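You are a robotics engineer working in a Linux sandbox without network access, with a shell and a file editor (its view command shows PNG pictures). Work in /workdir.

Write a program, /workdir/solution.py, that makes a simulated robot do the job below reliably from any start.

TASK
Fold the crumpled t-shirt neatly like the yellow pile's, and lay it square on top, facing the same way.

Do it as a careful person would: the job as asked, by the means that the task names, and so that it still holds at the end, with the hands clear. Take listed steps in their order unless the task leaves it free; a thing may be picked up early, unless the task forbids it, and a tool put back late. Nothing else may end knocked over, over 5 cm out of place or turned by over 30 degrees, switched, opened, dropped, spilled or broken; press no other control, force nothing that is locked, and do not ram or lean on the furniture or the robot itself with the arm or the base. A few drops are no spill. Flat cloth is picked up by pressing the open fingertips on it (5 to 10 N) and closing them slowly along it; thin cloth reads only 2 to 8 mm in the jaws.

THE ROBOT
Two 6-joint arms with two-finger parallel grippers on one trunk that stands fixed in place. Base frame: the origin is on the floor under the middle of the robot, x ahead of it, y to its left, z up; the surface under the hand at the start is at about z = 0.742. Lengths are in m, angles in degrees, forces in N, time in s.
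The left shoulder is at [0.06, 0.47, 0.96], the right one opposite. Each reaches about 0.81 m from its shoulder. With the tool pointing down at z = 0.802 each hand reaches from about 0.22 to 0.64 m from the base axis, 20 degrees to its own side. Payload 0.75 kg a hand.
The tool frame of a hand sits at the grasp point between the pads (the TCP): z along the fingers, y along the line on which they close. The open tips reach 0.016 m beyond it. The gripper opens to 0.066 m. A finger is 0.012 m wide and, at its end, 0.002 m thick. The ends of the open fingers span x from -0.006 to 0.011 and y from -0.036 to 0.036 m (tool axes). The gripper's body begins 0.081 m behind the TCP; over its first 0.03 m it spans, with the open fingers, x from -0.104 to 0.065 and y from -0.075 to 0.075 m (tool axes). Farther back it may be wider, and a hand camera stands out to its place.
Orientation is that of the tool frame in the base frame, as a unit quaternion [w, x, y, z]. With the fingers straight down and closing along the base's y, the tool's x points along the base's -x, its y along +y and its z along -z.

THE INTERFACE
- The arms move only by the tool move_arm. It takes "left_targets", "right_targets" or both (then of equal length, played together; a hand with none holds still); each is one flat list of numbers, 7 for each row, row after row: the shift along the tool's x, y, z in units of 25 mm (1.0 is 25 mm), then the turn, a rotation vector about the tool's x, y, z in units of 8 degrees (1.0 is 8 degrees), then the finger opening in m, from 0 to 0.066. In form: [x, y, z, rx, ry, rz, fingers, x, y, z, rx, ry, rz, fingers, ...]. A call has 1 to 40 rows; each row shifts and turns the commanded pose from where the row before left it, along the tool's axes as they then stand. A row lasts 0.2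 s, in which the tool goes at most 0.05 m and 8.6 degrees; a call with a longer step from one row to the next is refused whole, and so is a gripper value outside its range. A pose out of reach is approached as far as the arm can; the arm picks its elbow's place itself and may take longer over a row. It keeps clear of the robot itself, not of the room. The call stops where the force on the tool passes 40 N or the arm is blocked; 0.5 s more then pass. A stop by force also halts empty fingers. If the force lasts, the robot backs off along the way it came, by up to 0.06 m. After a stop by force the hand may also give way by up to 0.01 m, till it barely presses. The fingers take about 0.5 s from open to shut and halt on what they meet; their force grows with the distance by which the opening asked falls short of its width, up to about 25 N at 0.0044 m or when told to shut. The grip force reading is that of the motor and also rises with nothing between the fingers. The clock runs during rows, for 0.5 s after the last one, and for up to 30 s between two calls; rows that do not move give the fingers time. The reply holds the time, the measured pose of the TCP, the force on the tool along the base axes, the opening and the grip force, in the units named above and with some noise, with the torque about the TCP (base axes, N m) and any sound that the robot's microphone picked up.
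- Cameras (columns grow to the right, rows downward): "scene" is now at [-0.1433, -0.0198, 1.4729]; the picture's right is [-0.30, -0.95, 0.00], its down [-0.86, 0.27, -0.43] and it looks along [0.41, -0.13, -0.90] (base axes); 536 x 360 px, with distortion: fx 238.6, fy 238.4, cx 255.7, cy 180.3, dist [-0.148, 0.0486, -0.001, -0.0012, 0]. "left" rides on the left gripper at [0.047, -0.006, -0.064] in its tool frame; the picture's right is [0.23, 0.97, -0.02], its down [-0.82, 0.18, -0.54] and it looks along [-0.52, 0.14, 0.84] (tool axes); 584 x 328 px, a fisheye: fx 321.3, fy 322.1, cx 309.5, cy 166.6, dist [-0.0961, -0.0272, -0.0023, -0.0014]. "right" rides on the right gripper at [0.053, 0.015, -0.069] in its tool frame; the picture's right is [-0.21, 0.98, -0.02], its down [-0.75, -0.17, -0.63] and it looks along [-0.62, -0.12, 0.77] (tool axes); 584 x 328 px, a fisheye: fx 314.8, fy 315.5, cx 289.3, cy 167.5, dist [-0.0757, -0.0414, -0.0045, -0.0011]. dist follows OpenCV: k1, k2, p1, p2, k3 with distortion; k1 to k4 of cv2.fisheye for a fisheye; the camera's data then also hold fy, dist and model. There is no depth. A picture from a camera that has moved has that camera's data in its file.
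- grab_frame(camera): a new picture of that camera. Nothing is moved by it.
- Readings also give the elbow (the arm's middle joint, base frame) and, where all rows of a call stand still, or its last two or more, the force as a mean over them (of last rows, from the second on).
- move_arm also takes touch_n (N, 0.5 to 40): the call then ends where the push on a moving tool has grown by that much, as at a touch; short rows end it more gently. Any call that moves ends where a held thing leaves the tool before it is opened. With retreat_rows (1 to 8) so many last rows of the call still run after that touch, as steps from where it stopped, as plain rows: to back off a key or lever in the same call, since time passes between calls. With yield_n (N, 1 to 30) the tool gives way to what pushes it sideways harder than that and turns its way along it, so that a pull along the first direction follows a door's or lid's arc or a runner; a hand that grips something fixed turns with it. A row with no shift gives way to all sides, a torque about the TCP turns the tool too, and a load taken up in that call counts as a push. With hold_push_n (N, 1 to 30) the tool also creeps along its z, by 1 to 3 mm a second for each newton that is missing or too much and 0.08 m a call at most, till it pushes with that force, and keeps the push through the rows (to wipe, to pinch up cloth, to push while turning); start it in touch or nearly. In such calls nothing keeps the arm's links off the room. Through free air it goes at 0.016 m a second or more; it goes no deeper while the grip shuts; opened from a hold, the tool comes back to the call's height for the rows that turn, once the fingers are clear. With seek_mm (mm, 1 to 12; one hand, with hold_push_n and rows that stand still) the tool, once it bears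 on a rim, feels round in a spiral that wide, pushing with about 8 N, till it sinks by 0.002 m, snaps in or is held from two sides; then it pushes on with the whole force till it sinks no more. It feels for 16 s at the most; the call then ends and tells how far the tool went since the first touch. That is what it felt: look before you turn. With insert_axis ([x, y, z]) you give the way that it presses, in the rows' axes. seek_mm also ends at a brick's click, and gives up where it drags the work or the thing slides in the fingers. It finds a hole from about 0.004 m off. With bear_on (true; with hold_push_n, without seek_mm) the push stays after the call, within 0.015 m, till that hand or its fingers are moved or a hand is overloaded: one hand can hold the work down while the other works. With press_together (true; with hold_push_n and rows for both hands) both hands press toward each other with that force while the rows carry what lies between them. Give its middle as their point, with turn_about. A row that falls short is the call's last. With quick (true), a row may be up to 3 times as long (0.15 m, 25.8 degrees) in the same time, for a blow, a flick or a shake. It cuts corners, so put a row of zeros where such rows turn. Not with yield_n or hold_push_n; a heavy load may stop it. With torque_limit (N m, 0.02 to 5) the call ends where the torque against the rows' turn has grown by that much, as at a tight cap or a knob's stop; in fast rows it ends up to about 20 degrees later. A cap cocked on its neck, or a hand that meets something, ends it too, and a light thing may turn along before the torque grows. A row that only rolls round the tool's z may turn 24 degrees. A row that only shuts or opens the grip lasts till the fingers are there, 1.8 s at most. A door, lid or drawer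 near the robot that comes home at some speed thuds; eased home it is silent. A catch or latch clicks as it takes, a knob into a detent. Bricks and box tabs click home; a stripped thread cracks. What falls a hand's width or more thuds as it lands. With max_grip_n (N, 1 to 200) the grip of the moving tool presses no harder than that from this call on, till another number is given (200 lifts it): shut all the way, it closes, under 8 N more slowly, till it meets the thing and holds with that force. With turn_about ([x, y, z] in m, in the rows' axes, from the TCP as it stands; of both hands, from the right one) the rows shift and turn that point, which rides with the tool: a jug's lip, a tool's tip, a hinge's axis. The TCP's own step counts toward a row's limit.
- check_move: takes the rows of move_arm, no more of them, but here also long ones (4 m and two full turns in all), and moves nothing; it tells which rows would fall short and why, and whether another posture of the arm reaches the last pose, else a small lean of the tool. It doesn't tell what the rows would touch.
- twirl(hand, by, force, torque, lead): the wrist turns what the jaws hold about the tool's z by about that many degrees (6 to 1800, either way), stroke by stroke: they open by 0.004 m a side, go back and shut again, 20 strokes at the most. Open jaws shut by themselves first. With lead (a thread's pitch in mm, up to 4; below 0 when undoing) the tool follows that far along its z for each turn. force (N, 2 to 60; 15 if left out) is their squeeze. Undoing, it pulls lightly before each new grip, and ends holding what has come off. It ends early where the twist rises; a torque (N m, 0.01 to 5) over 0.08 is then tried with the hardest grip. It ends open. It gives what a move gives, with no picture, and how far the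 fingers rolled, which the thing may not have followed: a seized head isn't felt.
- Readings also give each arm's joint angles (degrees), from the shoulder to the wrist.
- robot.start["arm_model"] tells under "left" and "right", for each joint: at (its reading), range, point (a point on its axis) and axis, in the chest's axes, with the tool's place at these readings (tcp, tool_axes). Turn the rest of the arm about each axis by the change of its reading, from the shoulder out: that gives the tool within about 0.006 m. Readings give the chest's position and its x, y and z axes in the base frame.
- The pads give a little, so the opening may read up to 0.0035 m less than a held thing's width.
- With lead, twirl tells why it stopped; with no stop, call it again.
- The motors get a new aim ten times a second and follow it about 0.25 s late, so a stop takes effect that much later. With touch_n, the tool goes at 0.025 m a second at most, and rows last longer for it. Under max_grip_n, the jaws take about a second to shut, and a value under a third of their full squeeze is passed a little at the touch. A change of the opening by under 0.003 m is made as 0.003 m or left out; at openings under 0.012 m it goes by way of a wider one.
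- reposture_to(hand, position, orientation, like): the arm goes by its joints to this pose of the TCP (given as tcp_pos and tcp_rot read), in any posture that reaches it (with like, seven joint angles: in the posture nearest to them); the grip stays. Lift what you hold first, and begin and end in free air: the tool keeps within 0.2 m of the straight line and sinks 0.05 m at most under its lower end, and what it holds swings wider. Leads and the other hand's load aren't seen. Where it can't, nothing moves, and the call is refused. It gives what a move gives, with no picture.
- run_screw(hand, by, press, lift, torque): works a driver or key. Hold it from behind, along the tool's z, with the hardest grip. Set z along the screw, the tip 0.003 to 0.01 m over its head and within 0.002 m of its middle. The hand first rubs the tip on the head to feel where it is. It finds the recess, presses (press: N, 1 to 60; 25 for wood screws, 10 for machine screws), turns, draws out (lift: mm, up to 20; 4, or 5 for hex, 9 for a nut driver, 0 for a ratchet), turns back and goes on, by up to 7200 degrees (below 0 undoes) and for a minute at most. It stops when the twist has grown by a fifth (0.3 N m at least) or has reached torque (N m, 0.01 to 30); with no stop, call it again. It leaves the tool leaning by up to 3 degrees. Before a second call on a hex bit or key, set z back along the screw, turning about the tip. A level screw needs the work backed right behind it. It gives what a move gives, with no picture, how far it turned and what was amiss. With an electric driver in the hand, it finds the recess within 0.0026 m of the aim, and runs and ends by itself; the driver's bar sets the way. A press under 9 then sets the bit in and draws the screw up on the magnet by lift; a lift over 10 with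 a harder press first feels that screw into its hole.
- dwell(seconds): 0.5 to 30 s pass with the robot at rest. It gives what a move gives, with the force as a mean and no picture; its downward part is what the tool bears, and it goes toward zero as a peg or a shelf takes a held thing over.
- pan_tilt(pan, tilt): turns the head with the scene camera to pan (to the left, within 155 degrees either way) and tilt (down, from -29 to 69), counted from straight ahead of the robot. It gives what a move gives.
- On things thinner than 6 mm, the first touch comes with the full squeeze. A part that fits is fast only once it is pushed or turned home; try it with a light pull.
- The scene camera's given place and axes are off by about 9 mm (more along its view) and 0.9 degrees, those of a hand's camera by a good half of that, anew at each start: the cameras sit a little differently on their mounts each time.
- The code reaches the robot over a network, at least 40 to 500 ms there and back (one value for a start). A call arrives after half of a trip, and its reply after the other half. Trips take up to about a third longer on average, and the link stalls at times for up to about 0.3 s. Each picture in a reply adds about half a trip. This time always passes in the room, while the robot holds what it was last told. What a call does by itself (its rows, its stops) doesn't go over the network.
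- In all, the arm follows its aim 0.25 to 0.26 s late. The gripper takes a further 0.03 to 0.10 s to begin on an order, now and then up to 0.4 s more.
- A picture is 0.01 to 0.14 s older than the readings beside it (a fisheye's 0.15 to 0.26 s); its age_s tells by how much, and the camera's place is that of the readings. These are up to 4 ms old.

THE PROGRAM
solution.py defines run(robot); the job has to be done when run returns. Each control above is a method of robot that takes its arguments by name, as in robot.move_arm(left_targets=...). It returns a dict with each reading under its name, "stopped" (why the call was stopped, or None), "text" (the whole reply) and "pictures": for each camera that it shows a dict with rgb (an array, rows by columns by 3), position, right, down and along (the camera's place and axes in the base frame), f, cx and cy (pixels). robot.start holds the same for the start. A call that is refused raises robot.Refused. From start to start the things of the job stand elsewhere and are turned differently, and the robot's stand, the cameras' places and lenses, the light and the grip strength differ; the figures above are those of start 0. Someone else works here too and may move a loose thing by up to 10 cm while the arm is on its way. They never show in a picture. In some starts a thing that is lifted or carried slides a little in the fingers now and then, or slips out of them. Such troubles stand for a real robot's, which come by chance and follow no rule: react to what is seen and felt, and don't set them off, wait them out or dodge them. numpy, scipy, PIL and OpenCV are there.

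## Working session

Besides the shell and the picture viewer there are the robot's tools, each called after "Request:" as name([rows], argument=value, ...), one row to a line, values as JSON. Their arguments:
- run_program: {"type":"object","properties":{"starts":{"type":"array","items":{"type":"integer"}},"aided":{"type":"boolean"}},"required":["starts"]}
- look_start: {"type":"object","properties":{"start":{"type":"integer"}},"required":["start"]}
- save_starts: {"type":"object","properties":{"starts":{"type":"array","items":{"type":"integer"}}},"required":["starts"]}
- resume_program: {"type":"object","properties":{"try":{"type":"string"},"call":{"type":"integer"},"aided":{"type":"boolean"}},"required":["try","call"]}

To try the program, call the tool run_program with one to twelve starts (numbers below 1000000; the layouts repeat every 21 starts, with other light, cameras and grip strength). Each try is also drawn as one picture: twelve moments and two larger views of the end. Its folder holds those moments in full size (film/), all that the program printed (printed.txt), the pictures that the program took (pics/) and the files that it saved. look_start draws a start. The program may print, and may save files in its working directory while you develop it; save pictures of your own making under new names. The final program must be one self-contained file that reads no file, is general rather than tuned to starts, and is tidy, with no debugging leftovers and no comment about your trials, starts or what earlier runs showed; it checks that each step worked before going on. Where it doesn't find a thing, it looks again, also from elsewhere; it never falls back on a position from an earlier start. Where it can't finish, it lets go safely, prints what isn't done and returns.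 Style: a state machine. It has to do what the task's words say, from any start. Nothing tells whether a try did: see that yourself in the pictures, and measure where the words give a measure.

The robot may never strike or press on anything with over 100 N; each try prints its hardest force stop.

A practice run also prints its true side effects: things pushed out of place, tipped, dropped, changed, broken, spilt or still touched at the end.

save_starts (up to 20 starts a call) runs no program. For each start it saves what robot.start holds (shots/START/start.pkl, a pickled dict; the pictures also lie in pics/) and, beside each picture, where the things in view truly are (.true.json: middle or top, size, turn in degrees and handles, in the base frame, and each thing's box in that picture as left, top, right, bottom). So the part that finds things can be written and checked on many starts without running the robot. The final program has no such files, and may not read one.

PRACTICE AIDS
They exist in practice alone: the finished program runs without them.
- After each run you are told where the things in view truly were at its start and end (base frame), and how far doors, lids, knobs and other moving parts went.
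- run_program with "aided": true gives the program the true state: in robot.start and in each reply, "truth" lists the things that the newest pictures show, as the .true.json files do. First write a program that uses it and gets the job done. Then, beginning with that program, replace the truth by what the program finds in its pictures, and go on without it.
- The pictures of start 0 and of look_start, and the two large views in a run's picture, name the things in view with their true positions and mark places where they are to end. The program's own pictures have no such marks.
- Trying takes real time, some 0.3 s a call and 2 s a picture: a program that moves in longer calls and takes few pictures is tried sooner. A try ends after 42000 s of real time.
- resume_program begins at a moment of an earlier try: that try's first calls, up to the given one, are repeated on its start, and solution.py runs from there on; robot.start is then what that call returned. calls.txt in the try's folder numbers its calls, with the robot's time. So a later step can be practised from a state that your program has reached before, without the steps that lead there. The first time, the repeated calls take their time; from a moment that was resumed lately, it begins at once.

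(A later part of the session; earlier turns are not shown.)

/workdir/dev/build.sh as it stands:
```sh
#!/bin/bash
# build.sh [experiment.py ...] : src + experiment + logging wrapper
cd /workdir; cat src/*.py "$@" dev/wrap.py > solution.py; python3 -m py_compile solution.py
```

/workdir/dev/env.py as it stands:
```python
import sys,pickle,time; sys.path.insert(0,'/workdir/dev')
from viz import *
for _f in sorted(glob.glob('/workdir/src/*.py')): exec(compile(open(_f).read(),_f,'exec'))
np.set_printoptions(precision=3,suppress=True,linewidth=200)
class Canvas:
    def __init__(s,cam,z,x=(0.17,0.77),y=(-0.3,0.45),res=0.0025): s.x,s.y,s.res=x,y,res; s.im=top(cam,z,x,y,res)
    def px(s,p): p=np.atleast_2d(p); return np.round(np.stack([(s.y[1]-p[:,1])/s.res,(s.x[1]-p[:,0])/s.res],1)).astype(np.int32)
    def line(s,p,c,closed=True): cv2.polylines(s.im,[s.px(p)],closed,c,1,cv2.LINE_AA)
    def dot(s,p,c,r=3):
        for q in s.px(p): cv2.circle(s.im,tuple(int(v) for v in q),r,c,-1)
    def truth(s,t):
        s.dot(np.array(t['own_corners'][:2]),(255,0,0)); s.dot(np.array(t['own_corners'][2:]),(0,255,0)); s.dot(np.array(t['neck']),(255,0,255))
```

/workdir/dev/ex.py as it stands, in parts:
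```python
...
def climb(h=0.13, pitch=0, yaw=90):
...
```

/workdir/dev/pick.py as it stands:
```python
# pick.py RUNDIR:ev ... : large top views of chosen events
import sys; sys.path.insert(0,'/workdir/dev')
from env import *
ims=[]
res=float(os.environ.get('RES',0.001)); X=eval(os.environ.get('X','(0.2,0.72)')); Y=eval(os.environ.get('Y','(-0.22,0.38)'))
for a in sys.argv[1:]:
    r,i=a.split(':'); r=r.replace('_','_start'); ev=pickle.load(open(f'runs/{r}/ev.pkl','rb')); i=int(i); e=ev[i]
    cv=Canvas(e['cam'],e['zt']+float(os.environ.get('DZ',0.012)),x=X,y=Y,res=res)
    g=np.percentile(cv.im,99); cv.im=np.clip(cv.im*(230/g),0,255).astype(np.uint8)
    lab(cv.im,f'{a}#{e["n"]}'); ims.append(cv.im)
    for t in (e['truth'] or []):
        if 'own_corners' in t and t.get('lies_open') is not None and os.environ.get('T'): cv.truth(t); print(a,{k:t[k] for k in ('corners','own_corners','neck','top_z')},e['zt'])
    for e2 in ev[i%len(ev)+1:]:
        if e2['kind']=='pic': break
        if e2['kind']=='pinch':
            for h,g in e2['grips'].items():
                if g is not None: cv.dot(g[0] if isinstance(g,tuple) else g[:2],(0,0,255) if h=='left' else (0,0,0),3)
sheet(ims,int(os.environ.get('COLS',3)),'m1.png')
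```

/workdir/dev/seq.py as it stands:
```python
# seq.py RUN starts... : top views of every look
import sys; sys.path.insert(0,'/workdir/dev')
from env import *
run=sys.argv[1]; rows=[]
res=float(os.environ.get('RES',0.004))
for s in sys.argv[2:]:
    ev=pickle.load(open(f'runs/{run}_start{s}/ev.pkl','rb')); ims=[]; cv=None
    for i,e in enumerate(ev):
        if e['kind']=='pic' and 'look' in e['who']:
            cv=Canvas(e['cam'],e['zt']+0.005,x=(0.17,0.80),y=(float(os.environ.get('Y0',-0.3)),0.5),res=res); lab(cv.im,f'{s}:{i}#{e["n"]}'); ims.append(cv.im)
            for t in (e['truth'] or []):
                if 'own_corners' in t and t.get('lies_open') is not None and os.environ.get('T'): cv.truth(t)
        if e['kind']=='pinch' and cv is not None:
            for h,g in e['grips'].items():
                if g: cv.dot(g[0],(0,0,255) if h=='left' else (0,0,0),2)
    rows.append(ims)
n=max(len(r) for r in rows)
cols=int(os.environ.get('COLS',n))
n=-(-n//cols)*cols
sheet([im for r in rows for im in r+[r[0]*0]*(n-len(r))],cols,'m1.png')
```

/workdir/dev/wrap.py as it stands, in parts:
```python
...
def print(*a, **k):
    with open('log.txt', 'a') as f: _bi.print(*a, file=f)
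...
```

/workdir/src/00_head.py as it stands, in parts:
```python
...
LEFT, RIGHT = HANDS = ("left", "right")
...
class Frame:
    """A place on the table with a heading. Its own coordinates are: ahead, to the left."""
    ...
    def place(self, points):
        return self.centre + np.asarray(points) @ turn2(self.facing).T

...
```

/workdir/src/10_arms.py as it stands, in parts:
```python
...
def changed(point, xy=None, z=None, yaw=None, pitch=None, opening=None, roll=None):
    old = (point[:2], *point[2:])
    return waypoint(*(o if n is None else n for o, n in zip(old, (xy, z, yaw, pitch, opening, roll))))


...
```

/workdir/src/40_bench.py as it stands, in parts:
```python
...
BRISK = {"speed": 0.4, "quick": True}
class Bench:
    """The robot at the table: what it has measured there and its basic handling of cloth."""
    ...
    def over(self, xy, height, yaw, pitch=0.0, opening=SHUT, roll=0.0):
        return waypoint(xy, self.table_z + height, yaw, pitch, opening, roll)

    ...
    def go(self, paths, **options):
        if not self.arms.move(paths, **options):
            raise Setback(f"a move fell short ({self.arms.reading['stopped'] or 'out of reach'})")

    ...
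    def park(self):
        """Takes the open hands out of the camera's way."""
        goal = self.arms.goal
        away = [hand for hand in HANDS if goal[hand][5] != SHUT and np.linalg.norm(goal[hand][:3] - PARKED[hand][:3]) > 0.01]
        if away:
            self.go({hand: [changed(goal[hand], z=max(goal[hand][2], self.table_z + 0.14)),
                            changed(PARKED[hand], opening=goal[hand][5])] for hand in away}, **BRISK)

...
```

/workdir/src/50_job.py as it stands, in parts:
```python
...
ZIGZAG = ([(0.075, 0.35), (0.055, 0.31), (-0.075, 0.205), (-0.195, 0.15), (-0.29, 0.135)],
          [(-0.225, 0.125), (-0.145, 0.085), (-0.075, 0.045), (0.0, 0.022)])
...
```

```bash
cd /workdir; for s in 0 1 2 3 4 5 7 8 11 12 13 19; do echo "== $s: $(grep -E '^STATE' runs/030_start$s/log.txt | awk '$2!="assess"{printf "%s ",$2}')"; grep -vE '^(STATE|  )' runs/030_start$s/log.txt | cut -c1-200; done; RES=0.0045 python3 dev/seq.py 030 0 1 2 3 4 5 7 8 11 12 13 19
```

```text
== 0: survey open_heap spread_by_cuff recover draw_out stretch draw_out stretch spread spread spread fold_sides fold_in_half line_up line_up line_up stack inspect 
spread_by_cuff: a move fell short (out of reach)
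BOX [0.439 0.077] 107.9 [0.433 0.17 ] sun [0.107 0.011] fill 0.904
BOX [0.426 0.05 ] 128.5 [0.24  0.174] sun [0.002 0.002] fill 0.932
RESULT [ 0.02  -0.018] 0.36755028545175605 [0.24  0.174]
== 1: survey open_heap spread_by_cuff spread_by_cuff spread_by_cuff spread_by_cuff 
The shirt is not folded on the pile: dev limit spread_by_cuff.
== 2: survey open_heap spread_by_cuff spread_by_cuff spread_by_cuff spread_by_cuff 
The shirt is not folded on the pile: dev limit spread_by_cuff.
== 3: survey open_heap spread_by_cuff spread_by_cuff spread_by_cuff spread_by_cuff 
The shirt is not folded on the pile: dev limit spread_by_cuff.
== 4: survey open_heap spread_by_cuff spread_by_cuff spread_by_cuff spread spread draw_out stretch spread open_heap spread spread 
The shirt is not folded on the pile: dev limit spread.
== 5: survey open_heap spread_by_cuff spread_by_cuff spread_by_cuff spread_by_cuff 
The shirt is not folded on the pile: dev limit spread_by_cuff.
== 7: survey open_heap spread_by_cuff recover draw_out stretch draw_out stretch spread_by_cuff spread spread spread spread fold_sides fold_in_half recover fold_in_half line_up line_up line_up fetch draw_out 
spread_by_cuff: a move fell short (out of reach)
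BOX [0.445 0.047] 107.5 [0.428 0.184] sun [0.115 0.009] fill 0.882
fold_in_half: a pinch came up empty
BOX [0.443 0.042] 106.4 [0.422 0.183] sun [0.111 0.014] fill 0.899
BOX [0.421 0.073] 128.9 [0.215 0.194] sun [-0.011  0.004] fill 0.896
The shirt is not folded on the pile: dev limit draw_out.
== 8: survey open_heap spread_by_cuff recover draw_out stretch spread spread spread fold_sides fold_in_half line_up line_up line_up line_up stack inspect 
spread_by_cuff: a move fell short (out of reach)
BOX [0.435 0.105] 109.3 [0.434 0.168] sun [0.107 0.006] fill 0.953
BOX [0.421 0.055] 130.2 [0.234 0.208] sun [-0.007 -0.01 ] fill 0.853
RESULT [0.024 0.044] 23.508395178557947 [0.234 0.208]
== 11: survey open_heap spread_by_cuff spread_by_cuff recover spread recover spread recover spread draw_out stretch spread spread 
spread_by_cuff: a move fell short (out of reach)
spread: a pinch came up empty
spread: a pinch came up empty
The shirt is not folded on the pile: dev limit spread.
== 12: survey open_heap spread_by_cuff spread_by_cuff spread_by_cuff spread_by_cuff 
The shirt is not folded on the pile: dev limit spread_by_cuff.
== 13: survey open_heap spread_by_cuff recover spread_by_cuff recover spread_by_cuff recover spread_by_cuff 
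spread_by_cuff: a move fell short (out of reach)
spread_by_cuff: a move fell short (out of reach)
spread_by_cuff: a pinch came up empty
The shirt is not folded on the pile: dev limit spread_by_cuff.
== 19: survey open_heap spread_by_cuff spread_by_cuff spread_by_cuff spread_by_cuff 
The shirt is not folded on the pile: dev limit spread_by_cuff.
```

View /workdir/m1.png

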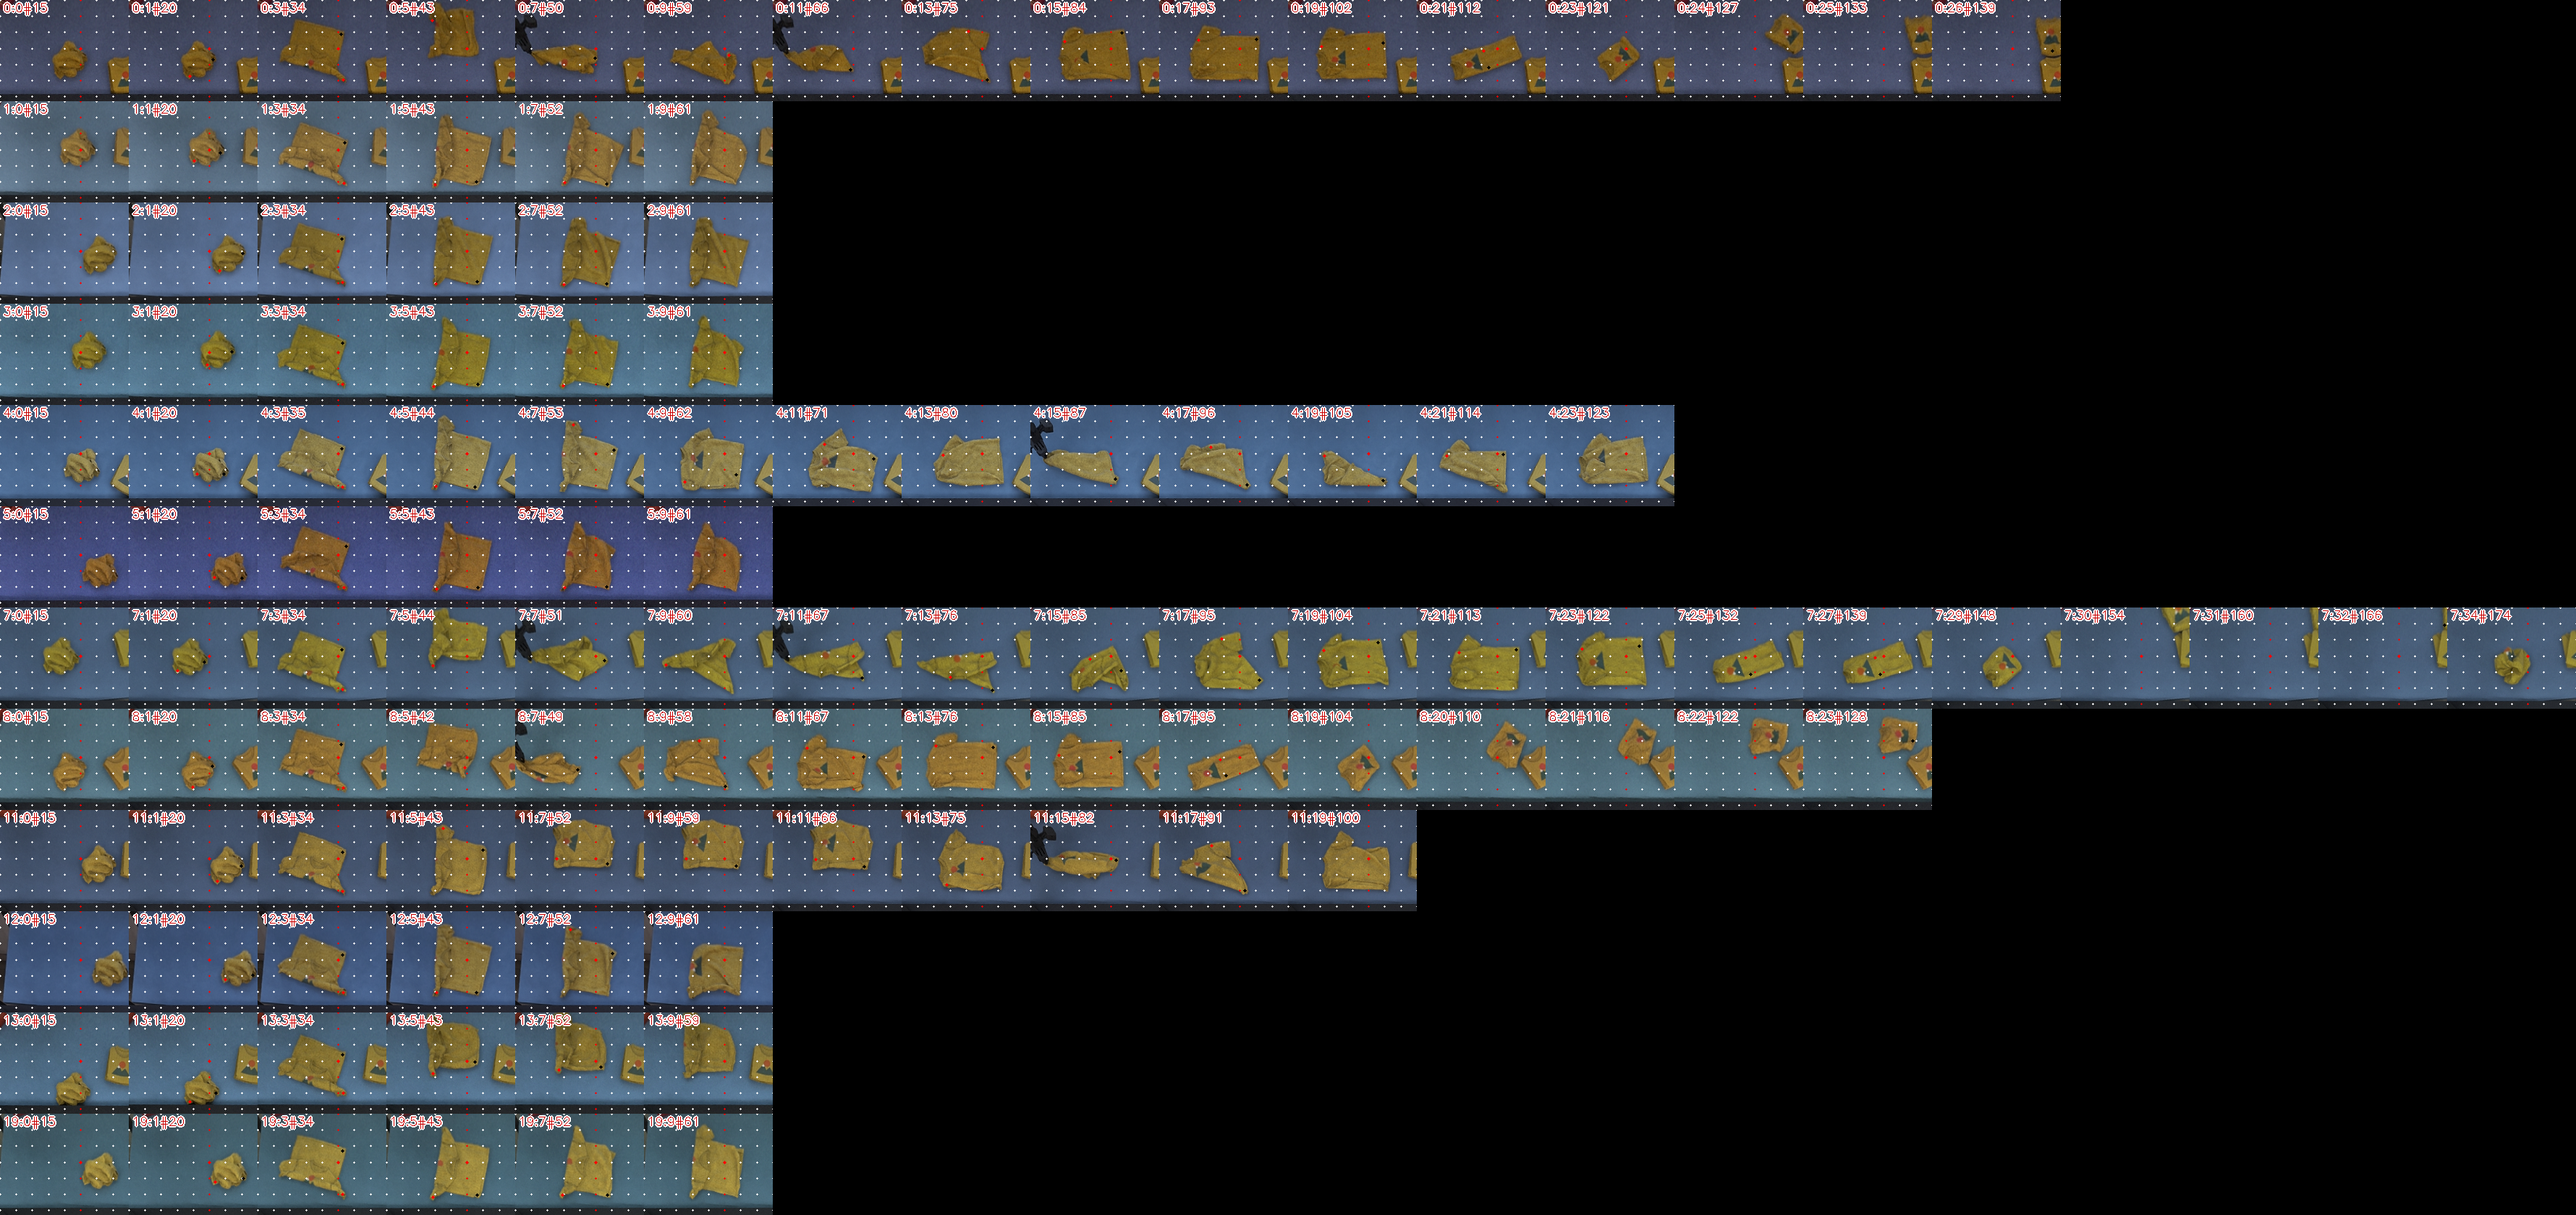

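```bash
cd /workdir
RES=0.0016 X='(0.2,0.76)' Y='(-0.25,0.42)' COLS=4 python3 dev/pick.py 030_0:15 030_0:17 030_0:19 030_0:21 030_7:19 030_7:21 030_7:23 030_7:25 030_8:11 030_8:13 030_8:15 030_8:17; grep -B3 -A3 "out of reach" runs/030_start0/log.txt | cut -c1-400 | head -20
```

```text
  #38 t=59.6 w=540 rows=6 {'hold_push_n': 6} 
       l goal [ 0.308 -0.032  0.75  52.535  0.   ] err [-2.  4. -8.] F [-1.7, 4.8, 7.4] w 0.0036 25.3 J [63, 57, 0, 56, 0, 68, 116]
       r goal [ 0.594 -0.019  0.757 57.535 42.   ] err [-0.  8. -3.] F [-5.1, -2.5, 6.7] w 0.0024 24.9 J [37, 64, 0, 51, 30, 29, -43]
  #39 t=64.1 w=634 rows=20  ['right hand out of reach, approached as far as the arm can: row 19 (row 19: the arm is stretched; short by 0.008 m and 6.0 degrees)']
       l goal [  0.727   0.215   1.142 -40.74    0.   ] err [-14. -10. -43.] F [-1.7, 0.2, -0.5] w 0.0034 25.2 J [22, 40, 0, 36, 1, 48, -15]
       r goal [  0.727  -0.045   1.142 -35.74    0.   ] err [  1.   9. -48.] F [0.9, 2.9, -3.6] w 0.0022 25.2 J [35, 53, 0, 36, -52, 5, 116]
spread_by_cuff: a move fell short (out of reach)
STATE recover call 39 wall 634
  #40 t=67.7 w=703 rows=13  
       l goal [  0.474   0.205   0.822 -40.74    0.   ] err [11.  2.  1.] F [3.1, -1.6, -0.2] w 0.0034 25.0 J [32, 37, 0, 78, -1, 64, -8]
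```

View /workdir/m1.png

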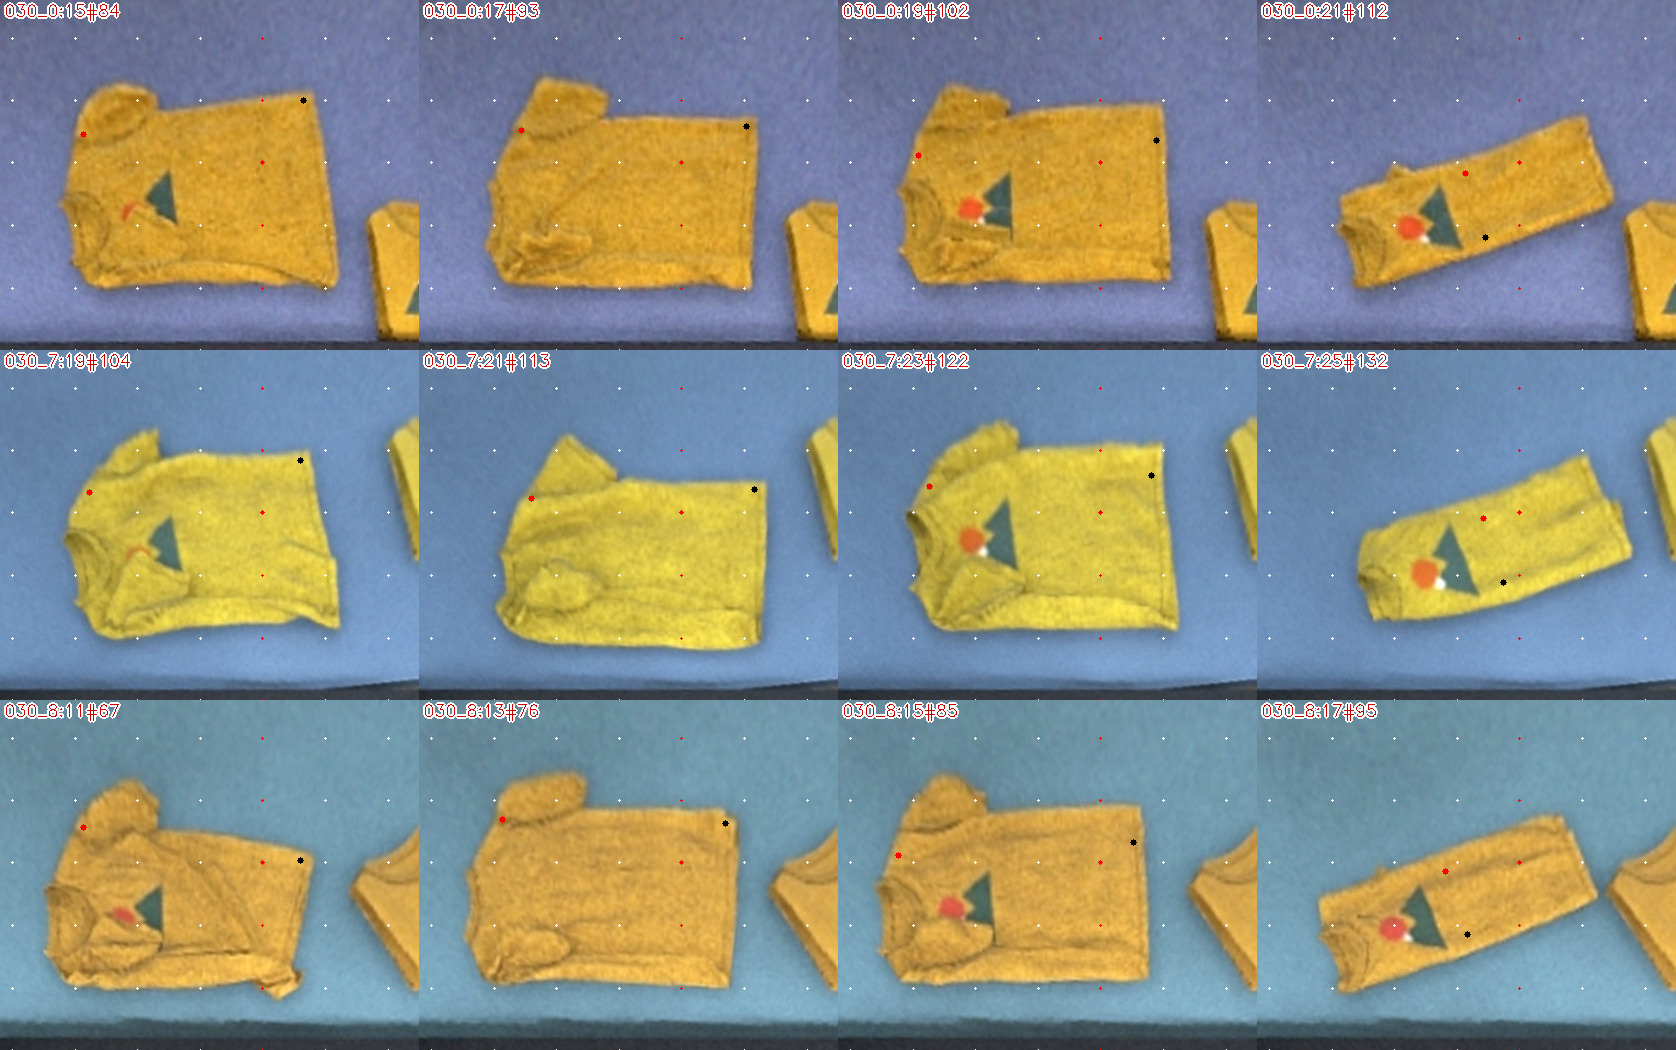

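```bash
cd /workdir && RES=0.0018 DZ=0.03 X='(0.18,0.92)' Y='(-0.58,0.22)' COLS=5 python3 dev/pick.py 030_0:23 030_0:24 030_0:25 030_0:26 030_0:28 030_7:29 030_7:30 030_7:31 030_7:32 030_7:34 030_8:19 030_8:20 030_8:22 030_8:23 030_8:25; for s in 0 8; do sed -n '/STATE line_up/,$p' runs/030_start$s/log.txt | grep -v "l goal\|picture\|STATE assess" | awk '/^  #/{h=$0; next} /r goal/{if (h ~ /hold_push|reach|stopped/) print h, $0; next} {print}' | cut -c1-330; done
```

```text
STATE line_up call 121 wall 2119
  #124 t=262.3 w=2208 rows=28 {'hold_push_n': 3}         r goal [  0.533  -0.24    0.754 -33.134   0.   ] err [-8. -1. -2.] F [3.8, 2.3, 3.5] w 0.066 0.8 J [27, 48, 0, 73, 0, 61, 59]
STATE line_up call 127 wall 2225
  #130 t=272.2 w=2263 rows=9 {'hold_push_n': 3}         r goal [ 0.534 -0.242  0.754  6.471  0.   ] err [  6. -11.  -4.] F [4.3, 1.0, 5.9] w 0.0656 0.1 J [25, 49, 0, 71, 0, 60, 20]
STATE line_up call 133 wall 2282
  #136 t=281.0 w=2299 rows=3 {'hold_push_n': 3}         r goal [ 0.534 -0.242  0.754  6.324  0.   ] err [ 2.  2. -4.] F [4.5, 1.8, 6.3] w 0.0656 0.6 J [26, 49, 0, 70, 0, 60, 21]
STATE stack call 139 wall 2312
  pinch {'right': array([ 0.485, -0.245,  0.742, 96.41 ,  0.   ,  0.066,  0.   ])} () {}
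  #143 t=295.9 w=2416 rows=6 {'hold_push_n': 6}         r goal [ 0.489 -0.25   0.743 96.41   0.   ] err [-5.  3.  7.] F [-1.1, -1.0, 7.5] w 0.008 5.5 J [29, 41, 0, 87, 0, 52, -68]
STATE inspect call 145 wall 2470
RESULT [ 0.02  -0.018] 0.36755028545175605 [0.24  0.174]
STATE line_up call 104 wall 1942
  #107 t=233.7 w=2012 rows=24 {'hold_push_n': 3}         r goal [ 0.599 -0.146  0.745 -1.133 17.   ] err [-6.  1. -3.] F [0.8, 3.9, 4.9] w 0.0657 0.1 J [35, 62, 0, 47, -11, 58, 41]
STATE line_up call 110 wall 2027
  #113 t=246.1 w=2086 rows=19 {'hold_push_n': 3}         r goal [  0.598  -0.145   0.745 -31.062  44.   ] err [12. -7. -5.] F [-1.5, -0.7, 2.0] w 0.0655 0.1 J [43, 65, 0, 53, -55, 56, 107]
STATE line_up call 116 wall 2108
  #119 t=260.1 w=2190 rows=23 {'hold_push_n': 3}         r goal [  0.598  -0.146   0.745 -41.103  44.   ] err [14. -3.  5.] F [-0.9, -0.6, 11.8] w 0.0651 0.0 J [45, 65, 0, 57, -68, 56, 135]
STATE line_up call 122 wall 2210
  #125 t=271.1 w=2245 rows=9 {'hold_push_n': 3}         r goal [ 0.598 -0.146  0.745 -6.142 18.   ] err [-13.   3.  -3.] F [-3.4, -1.6, 2.6] w 0.0655 0.5 J [35, 61, 0, 50, -12, 57, 47]
STATE stack call 128 wall 2258
  pinch {'right': array([  0.602,  -0.179,   0.733, 123.819,   0.   ,   0.066,   0.   ])} () {}
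  #132 t=286.2 w=2335 rows=6 {'hold_push_n': 6}         r goal [  0.599  -0.182   0.742 123.819   0.   ] err [ 3.  5. -6.] F [-0.7, 0.9, 7.1] w 0.0057 5.8 J [29, 64, 0, 43, -1, 64, -95]
STATE inspect call 134 wall 2393
RESULT [0.024 0.044] 23.508395178557947 [0.234 0.208]
```

View /workdir/m1.png

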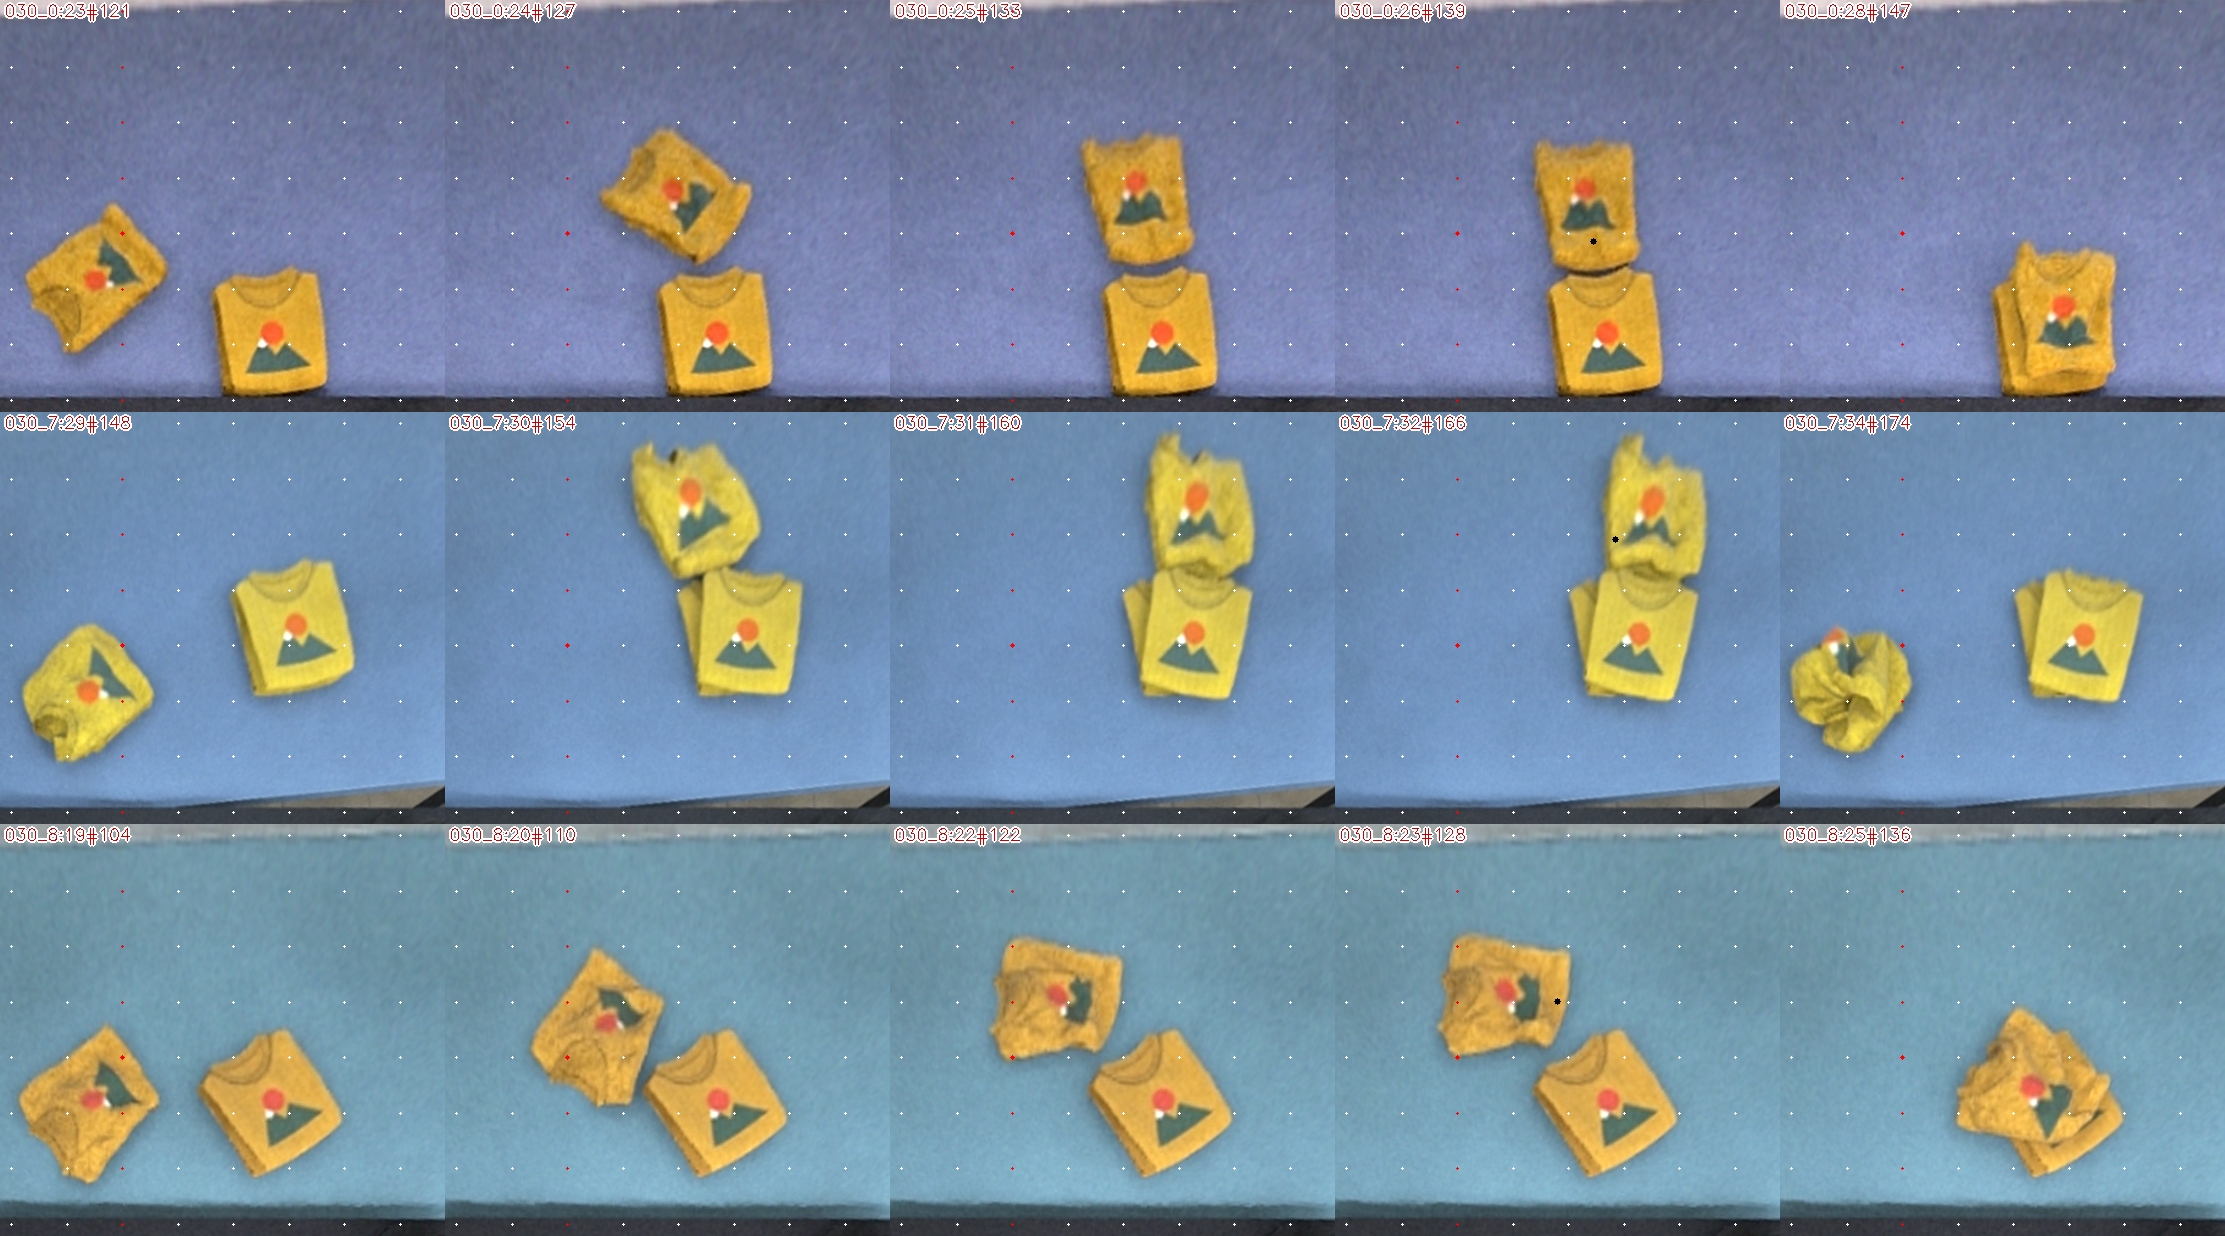

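```bash
cd /workdir
mkdir -p old && cp -r src old/v030 && cat > dev/x2.py <<'EOF'
def run(robot):
    b = Bench(robot); b.table_z += 0.09
    for name, (ly, lp, ry, rp) in dict(cams=(10, 14, 200, -12), same=(10, 14, 30, 25), same2=(10, 14, 30, 14), cams0=(10, 14, 200, 0)).items():
        print('TRY', name)
        try:
            b.park()
            g = {LEFT: b.over((0.514, 0.062), 0, ly, lp, 0.035), RIGHT: b.over((0.352, 0.003), 0, ry, rp, 0.035)}
            b.go({h: [changed(p, z=p[2] + 0.1)] for h, p in g.items()}, **BRISK)
            b.go({h: [p] for h, p in g.items()})
            end = Frame((0.46, -0.03), -55)
            for leg in ZIGZAG:
                b.go({h: [b.over(end.place([a, s * 0.088]), z - 0.09 * (z > 0.13), g[h][3] + 15, 0, 0.035) for a, z in leg] for h, s in zip(HANDS, (1, -1))}, smooth=True)
        except Setback as e: print(e)
EOF
dev/build.sh dev/x2.py
```

```text
(no output)
```

Request:
run_program(starts=[2], aided=true)

```text
start 2: the program ran to its end; ended at 57 s after 20 calls; force stops 0; side effects: none; picture: runs/031_start2/film.png
truly, at the start (base frame, m): yellow souvenir t-shirt middle [0.459, -0.115, 0.768], its own corners (two of the hem, then the upper outer ends) [[0.394, -0.113, 0.741], [0.443, -0.19, 0.741], [0.479, -0.209, 0.741], [0.396, -0.045, 0.741]], the middle of its top edge [0.561, -0.11, 0.741], 20% lying open; folded yellow t-shirt middle [0.445, -0.505, 0.771], turned -88.0 degrees; folded yellow t-shirt middle [0.458, -0.496, 0.75], turned -90.0 degrees
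truly, at the end (base frame, m): yellow souvenir t-shirt middle [0.459, -0.115, 0.768], its own corners (two of the hem, then the upper outer ends) [[0.394, -0.113, 0.741], [0.443, -0.19, 0.741], [0.479, -0.209, 0.741], [0.396, -0.045, 0.741]], the middle of its top edge [0.561, -0.11, 0.741], 20% lying open; folded yellow t-shirt middle [0.458, -0.496, 0.75], turned -90.0 degrees; folded yellow t-shirt middle [0.445, -0.505, 0.771], turned -88.0 degrees
```

```bash
cd /workdir; cut -c1-260 runs/031_start2/log.txt | sed 's/ F \[.*\] w/ w/'
```

```text
TRY cams
  #1 t=2.1 w=1 rows=7 {'quick': True} 
       l goal [0.27 0.52 1.04 0.   0.  ] err [ 0. -4. -8.] w 0.066 0.1 J [-13, -27, 0, 118, 1, 89, -13]
       r goal [ 0.27 -0.6   1.06  0.    0.  ] err [ 1.  0. -7.] w 0.066 0.0 J [-32, -20, 0, 109, 1, 92, -32]
  #2 t=4.8 w=3 rows=10 {'quick': True} 
       l goal [ 0.514  0.062  0.932 10.    14.   ] err [-3. -2.  2.] w 0.035 0.1 J [46, 50, 0, 34, -11, 84, 56]
       r goal [  0.352   0.003   0.932 200.    -12.   ] err [ 3. -4.  0.] w 0.035 0.0 J [61, 35, 0, 60, -9, 76, -136]
  #3 t=6.2 w=4 rows=3  
       l goal [ 0.514  0.062  0.832 10.    14.   ] err [-2. -4.  7.] w 0.035 0.0 J [46, 56, 0, 39, -11, 76, 57]
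       r goal [  0.352   0.003   0.832 200.    -12.   ] err [5. 0. 6.] w 0.035 0.1 J [61, 40, 0, 69, -10, 61, -135]
  #4 t=11.2 w=7 rows=21  
       l goal [ 0.366  0.258  0.877 25.     0.   ] err [-1. -5. -3.] w 0.035 0.1 J [35, 12, 0, 109, 1, 60, 59]
       r goal [  0.222   0.157   0.877 215.      0.   ] err [ 3. -2. -2.] w 0.035 0.1 J [76, 55, 0, 35, -1, 72, -140]
  #5 t=13.7 w=9 rows=9  
       l goal [ 0.532  0.02   0.854 25.     0.   ] err [1. 0. 4.] w 0.035 0.0 J [43, 58, 0, 33, 1, 71, 68]
       r goal [  0.388  -0.08    0.854 215.      0.   ] err [  1.  -1. -10.] w 0.035 0.0 J [50, 37, 0, 73, -1, 71, -164]
TRY same
  #6 t=16.8 w=11 rows=12 {'quick': True} 
       l goal [0.27 0.52 1.04 0.   0.  ] err [-0. -1. -4.] w 0.035 0.0 J [-14, -27, 0, 117, 1, 90, -14]
       r goal [ 0.27 -0.6   1.06  0.    0.  ] err [-5.  2. -4.] w 0.035 0.2 J [-32, -22, 0, 110, 1, 92, -33]
  #7 t=19.3 w=12 rows=8 {'quick': True} 
       l goal [ 0.514  0.062  0.932 10.    14.   ] err [-2. -2.  6.] w 0.035 0.1 J [46, 50, 0, 32, -11, 86, 56]
       r goal [ 0.352  0.003  0.932 30.    25.   ] err [ 0. -3. -4.] w 0.035 0.0 J [64, 27, 0, 78, -17, 56, 41]
  #8 t=20.6 w=14 rows=3  
       l goal [ 0.514  0.062  0.832 10.    14.   ] err [-1. -5.  8.] w 0.035 0.1 J [46, 57, 0, 38, -11, 77, 58]
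       r goal [ 0.352  0.003  0.832 30.    25.   ] err [1. 1. 3.] w 0.035 0.1 J [64, 34, 0, 85, -21, 42, 46]
  #9 t=25.5 w=17 rows=21  
       l goal [ 0.366  0.258  0.877 25.     0.   ] err [-1. -5. -2.] w 0.035 0.1 J [35, 11, 0, 109, 1, 60, 59]
       r goal [ 0.222  0.157  0.877 45.     0.   ] err [ 2. -0. -1.] w 0.035 0.0 J [76, 57, 0, 32, -1, 73, 30]
  #10 t=28.3 w=19 rows=9  
       l goal [ 0.532  0.02   0.854 25.     0.   ] err [ 6.  4. -0.] w 0.035 0.2 J [43, 58, 0, 34, 0, 70, 68]
       r goal [ 0.388 -0.08   0.854 45.     0.   ] err [-2.  3. -6.] w 0.035 0.0 J [50, 38, 0, 71, 0, 72, 5]
TRY same2
  #11 t=31.1 w=21 rows=10 {'quick': True} 
       l goal [0.27 0.52 1.04 0.   0.  ] err [ 3. -1. -6.] w 0.035 0.0 J [-14, -26, 0, 117, 1, 89, -14]
       r goal [ 0.27 -0.6   1.06  0.    0.  ] err [-6.  3. -1.] w 0.035 0.1 J [-32, -22, 0, 109, 1, 93, -32]
  #12 t=33.7 w=22 rows=8 {'quick': True} 
       l goal [ 0.514  0.062  0.932 10.    14.   ] err [-2. -5.  2.] w 0.035 0.1 J [46, 51, 0, 31, -11, 86, 56]
       r goal [ 0.352  0.003  0.932 30.    14.   ] err [ 1. -1. -1.] w 0.035 0.0 J [61, 34, 0, 63, -8, 72, 33]
  #13 t=35.0 w=23 rows=3  
       l goal [ 0.514  0.062  0.832 10.    14.   ] err [-2. -6.  6.] w 0.035 0.0 J [46, 57, 0, 38, -11, 77, 58]
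       r goal [ 0.352  0.003  0.832 30.    14.   ] err [2. 2. 3.] w 0.035 0.0 J [61, 39, 0, 73, -10, 56, 36]
  #14 t=40.0 w=26 rows=21  
       l goal [ 0.366  0.258  0.877 25.     0.   ] err [-2. -7. -3.] w 0.035 0.0 J [35, 12, 0, 109, 1, 60, 60]
       r goal [ 0.222  0.157  0.877 45.     0.   ] err [ 1. -2. -5.] w 0.035 0.1 J [76, 57, 0, 32, -1, 74, 30]
  #15 t=42.5 w=28 rows=9  
       l goal [ 0.532  0.02   0.854 25.     0.   ] err [4. 3. 2.] w 0.035 0.1 J [43, 57, 0, 35, 1, 69, 68]
       r goal [ 0.388 -0.08   0.854 45.     0.   ] err [ 2. -1. -7.] w 0.035 0.0 J [50, 38, 0, 71, -1, 72, 5]
TRY cams0
  #16 t=45.2 w=30 rows=10 {'quick': True} 
       l goal [0.27 0.52 1.04 0.   0.  ] err [-1. -4. -5.] w 0.035 0.1 J [-14, -27, 0, 118, 1, 90, -13]
       r goal [ 0.27 -0.6   1.06  0.    0.  ] err [-2.  1. -1.] w 0.035 0.1 J [-32, -21, 0, 109, 1, 93, -32]
  #17 t=48.3 w=32 rows=10 {'quick': True} 
       l goal [ 0.514  0.062  0.932 10.    14.   ] err [-0.  1.  2.] w 0.035 0.1 J [46, 50, 0, 34, -11, 85, 56]
       r goal [  0.352   0.003   0.932 200.      0.   ] err [-0. -1.  1.] w 0.035 0.0 J [59, 45, 0, 41, -1, 94, -141]
  #18 t=49.8 w=33 rows=3  
       l goal [ 0.514  0.062  0.832 10.    14.   ] err [-0. -3.  3.] w 0.035 0.0 J [46, 57, 0, 39, -11, 76, 58]
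       r goal [  0.352   0.003   0.832 200.      0.   ] err [1. 1. 4.] w 0.035 0.1 J [59, 48, 0, 55, -1, 77, -141]
  #19 t=54.8 w=36 rows=21  
       l goal [ 0.366  0.258  0.877 25.     0.   ] err [ 0. -5. -3.] w 0.035 0.1 J [35, 12, 0, 109, 1, 60, 59]
       r goal [  0.222   0.157   0.877 215.      0.   ] err [ 0. -3. -4.] w 0.035 0.1 J [76, 54, 0, 38, -1, 71, -140]
  #20 t=57.3 w=37 rows=9  
       l goal [ 0.532  0.02   0.854 25.     0.   ] err [-1.  0.  2.] w 0.035 0.0 J [43, 57, 0, 34, 1, 70, 68]
       r goal [  0.388  -0.08    0.854 215.      0.   ] err [ 2. -2. -9.] w 0.035 0.1 J [50, 37, 0, 73, -1, 71, -165]
```

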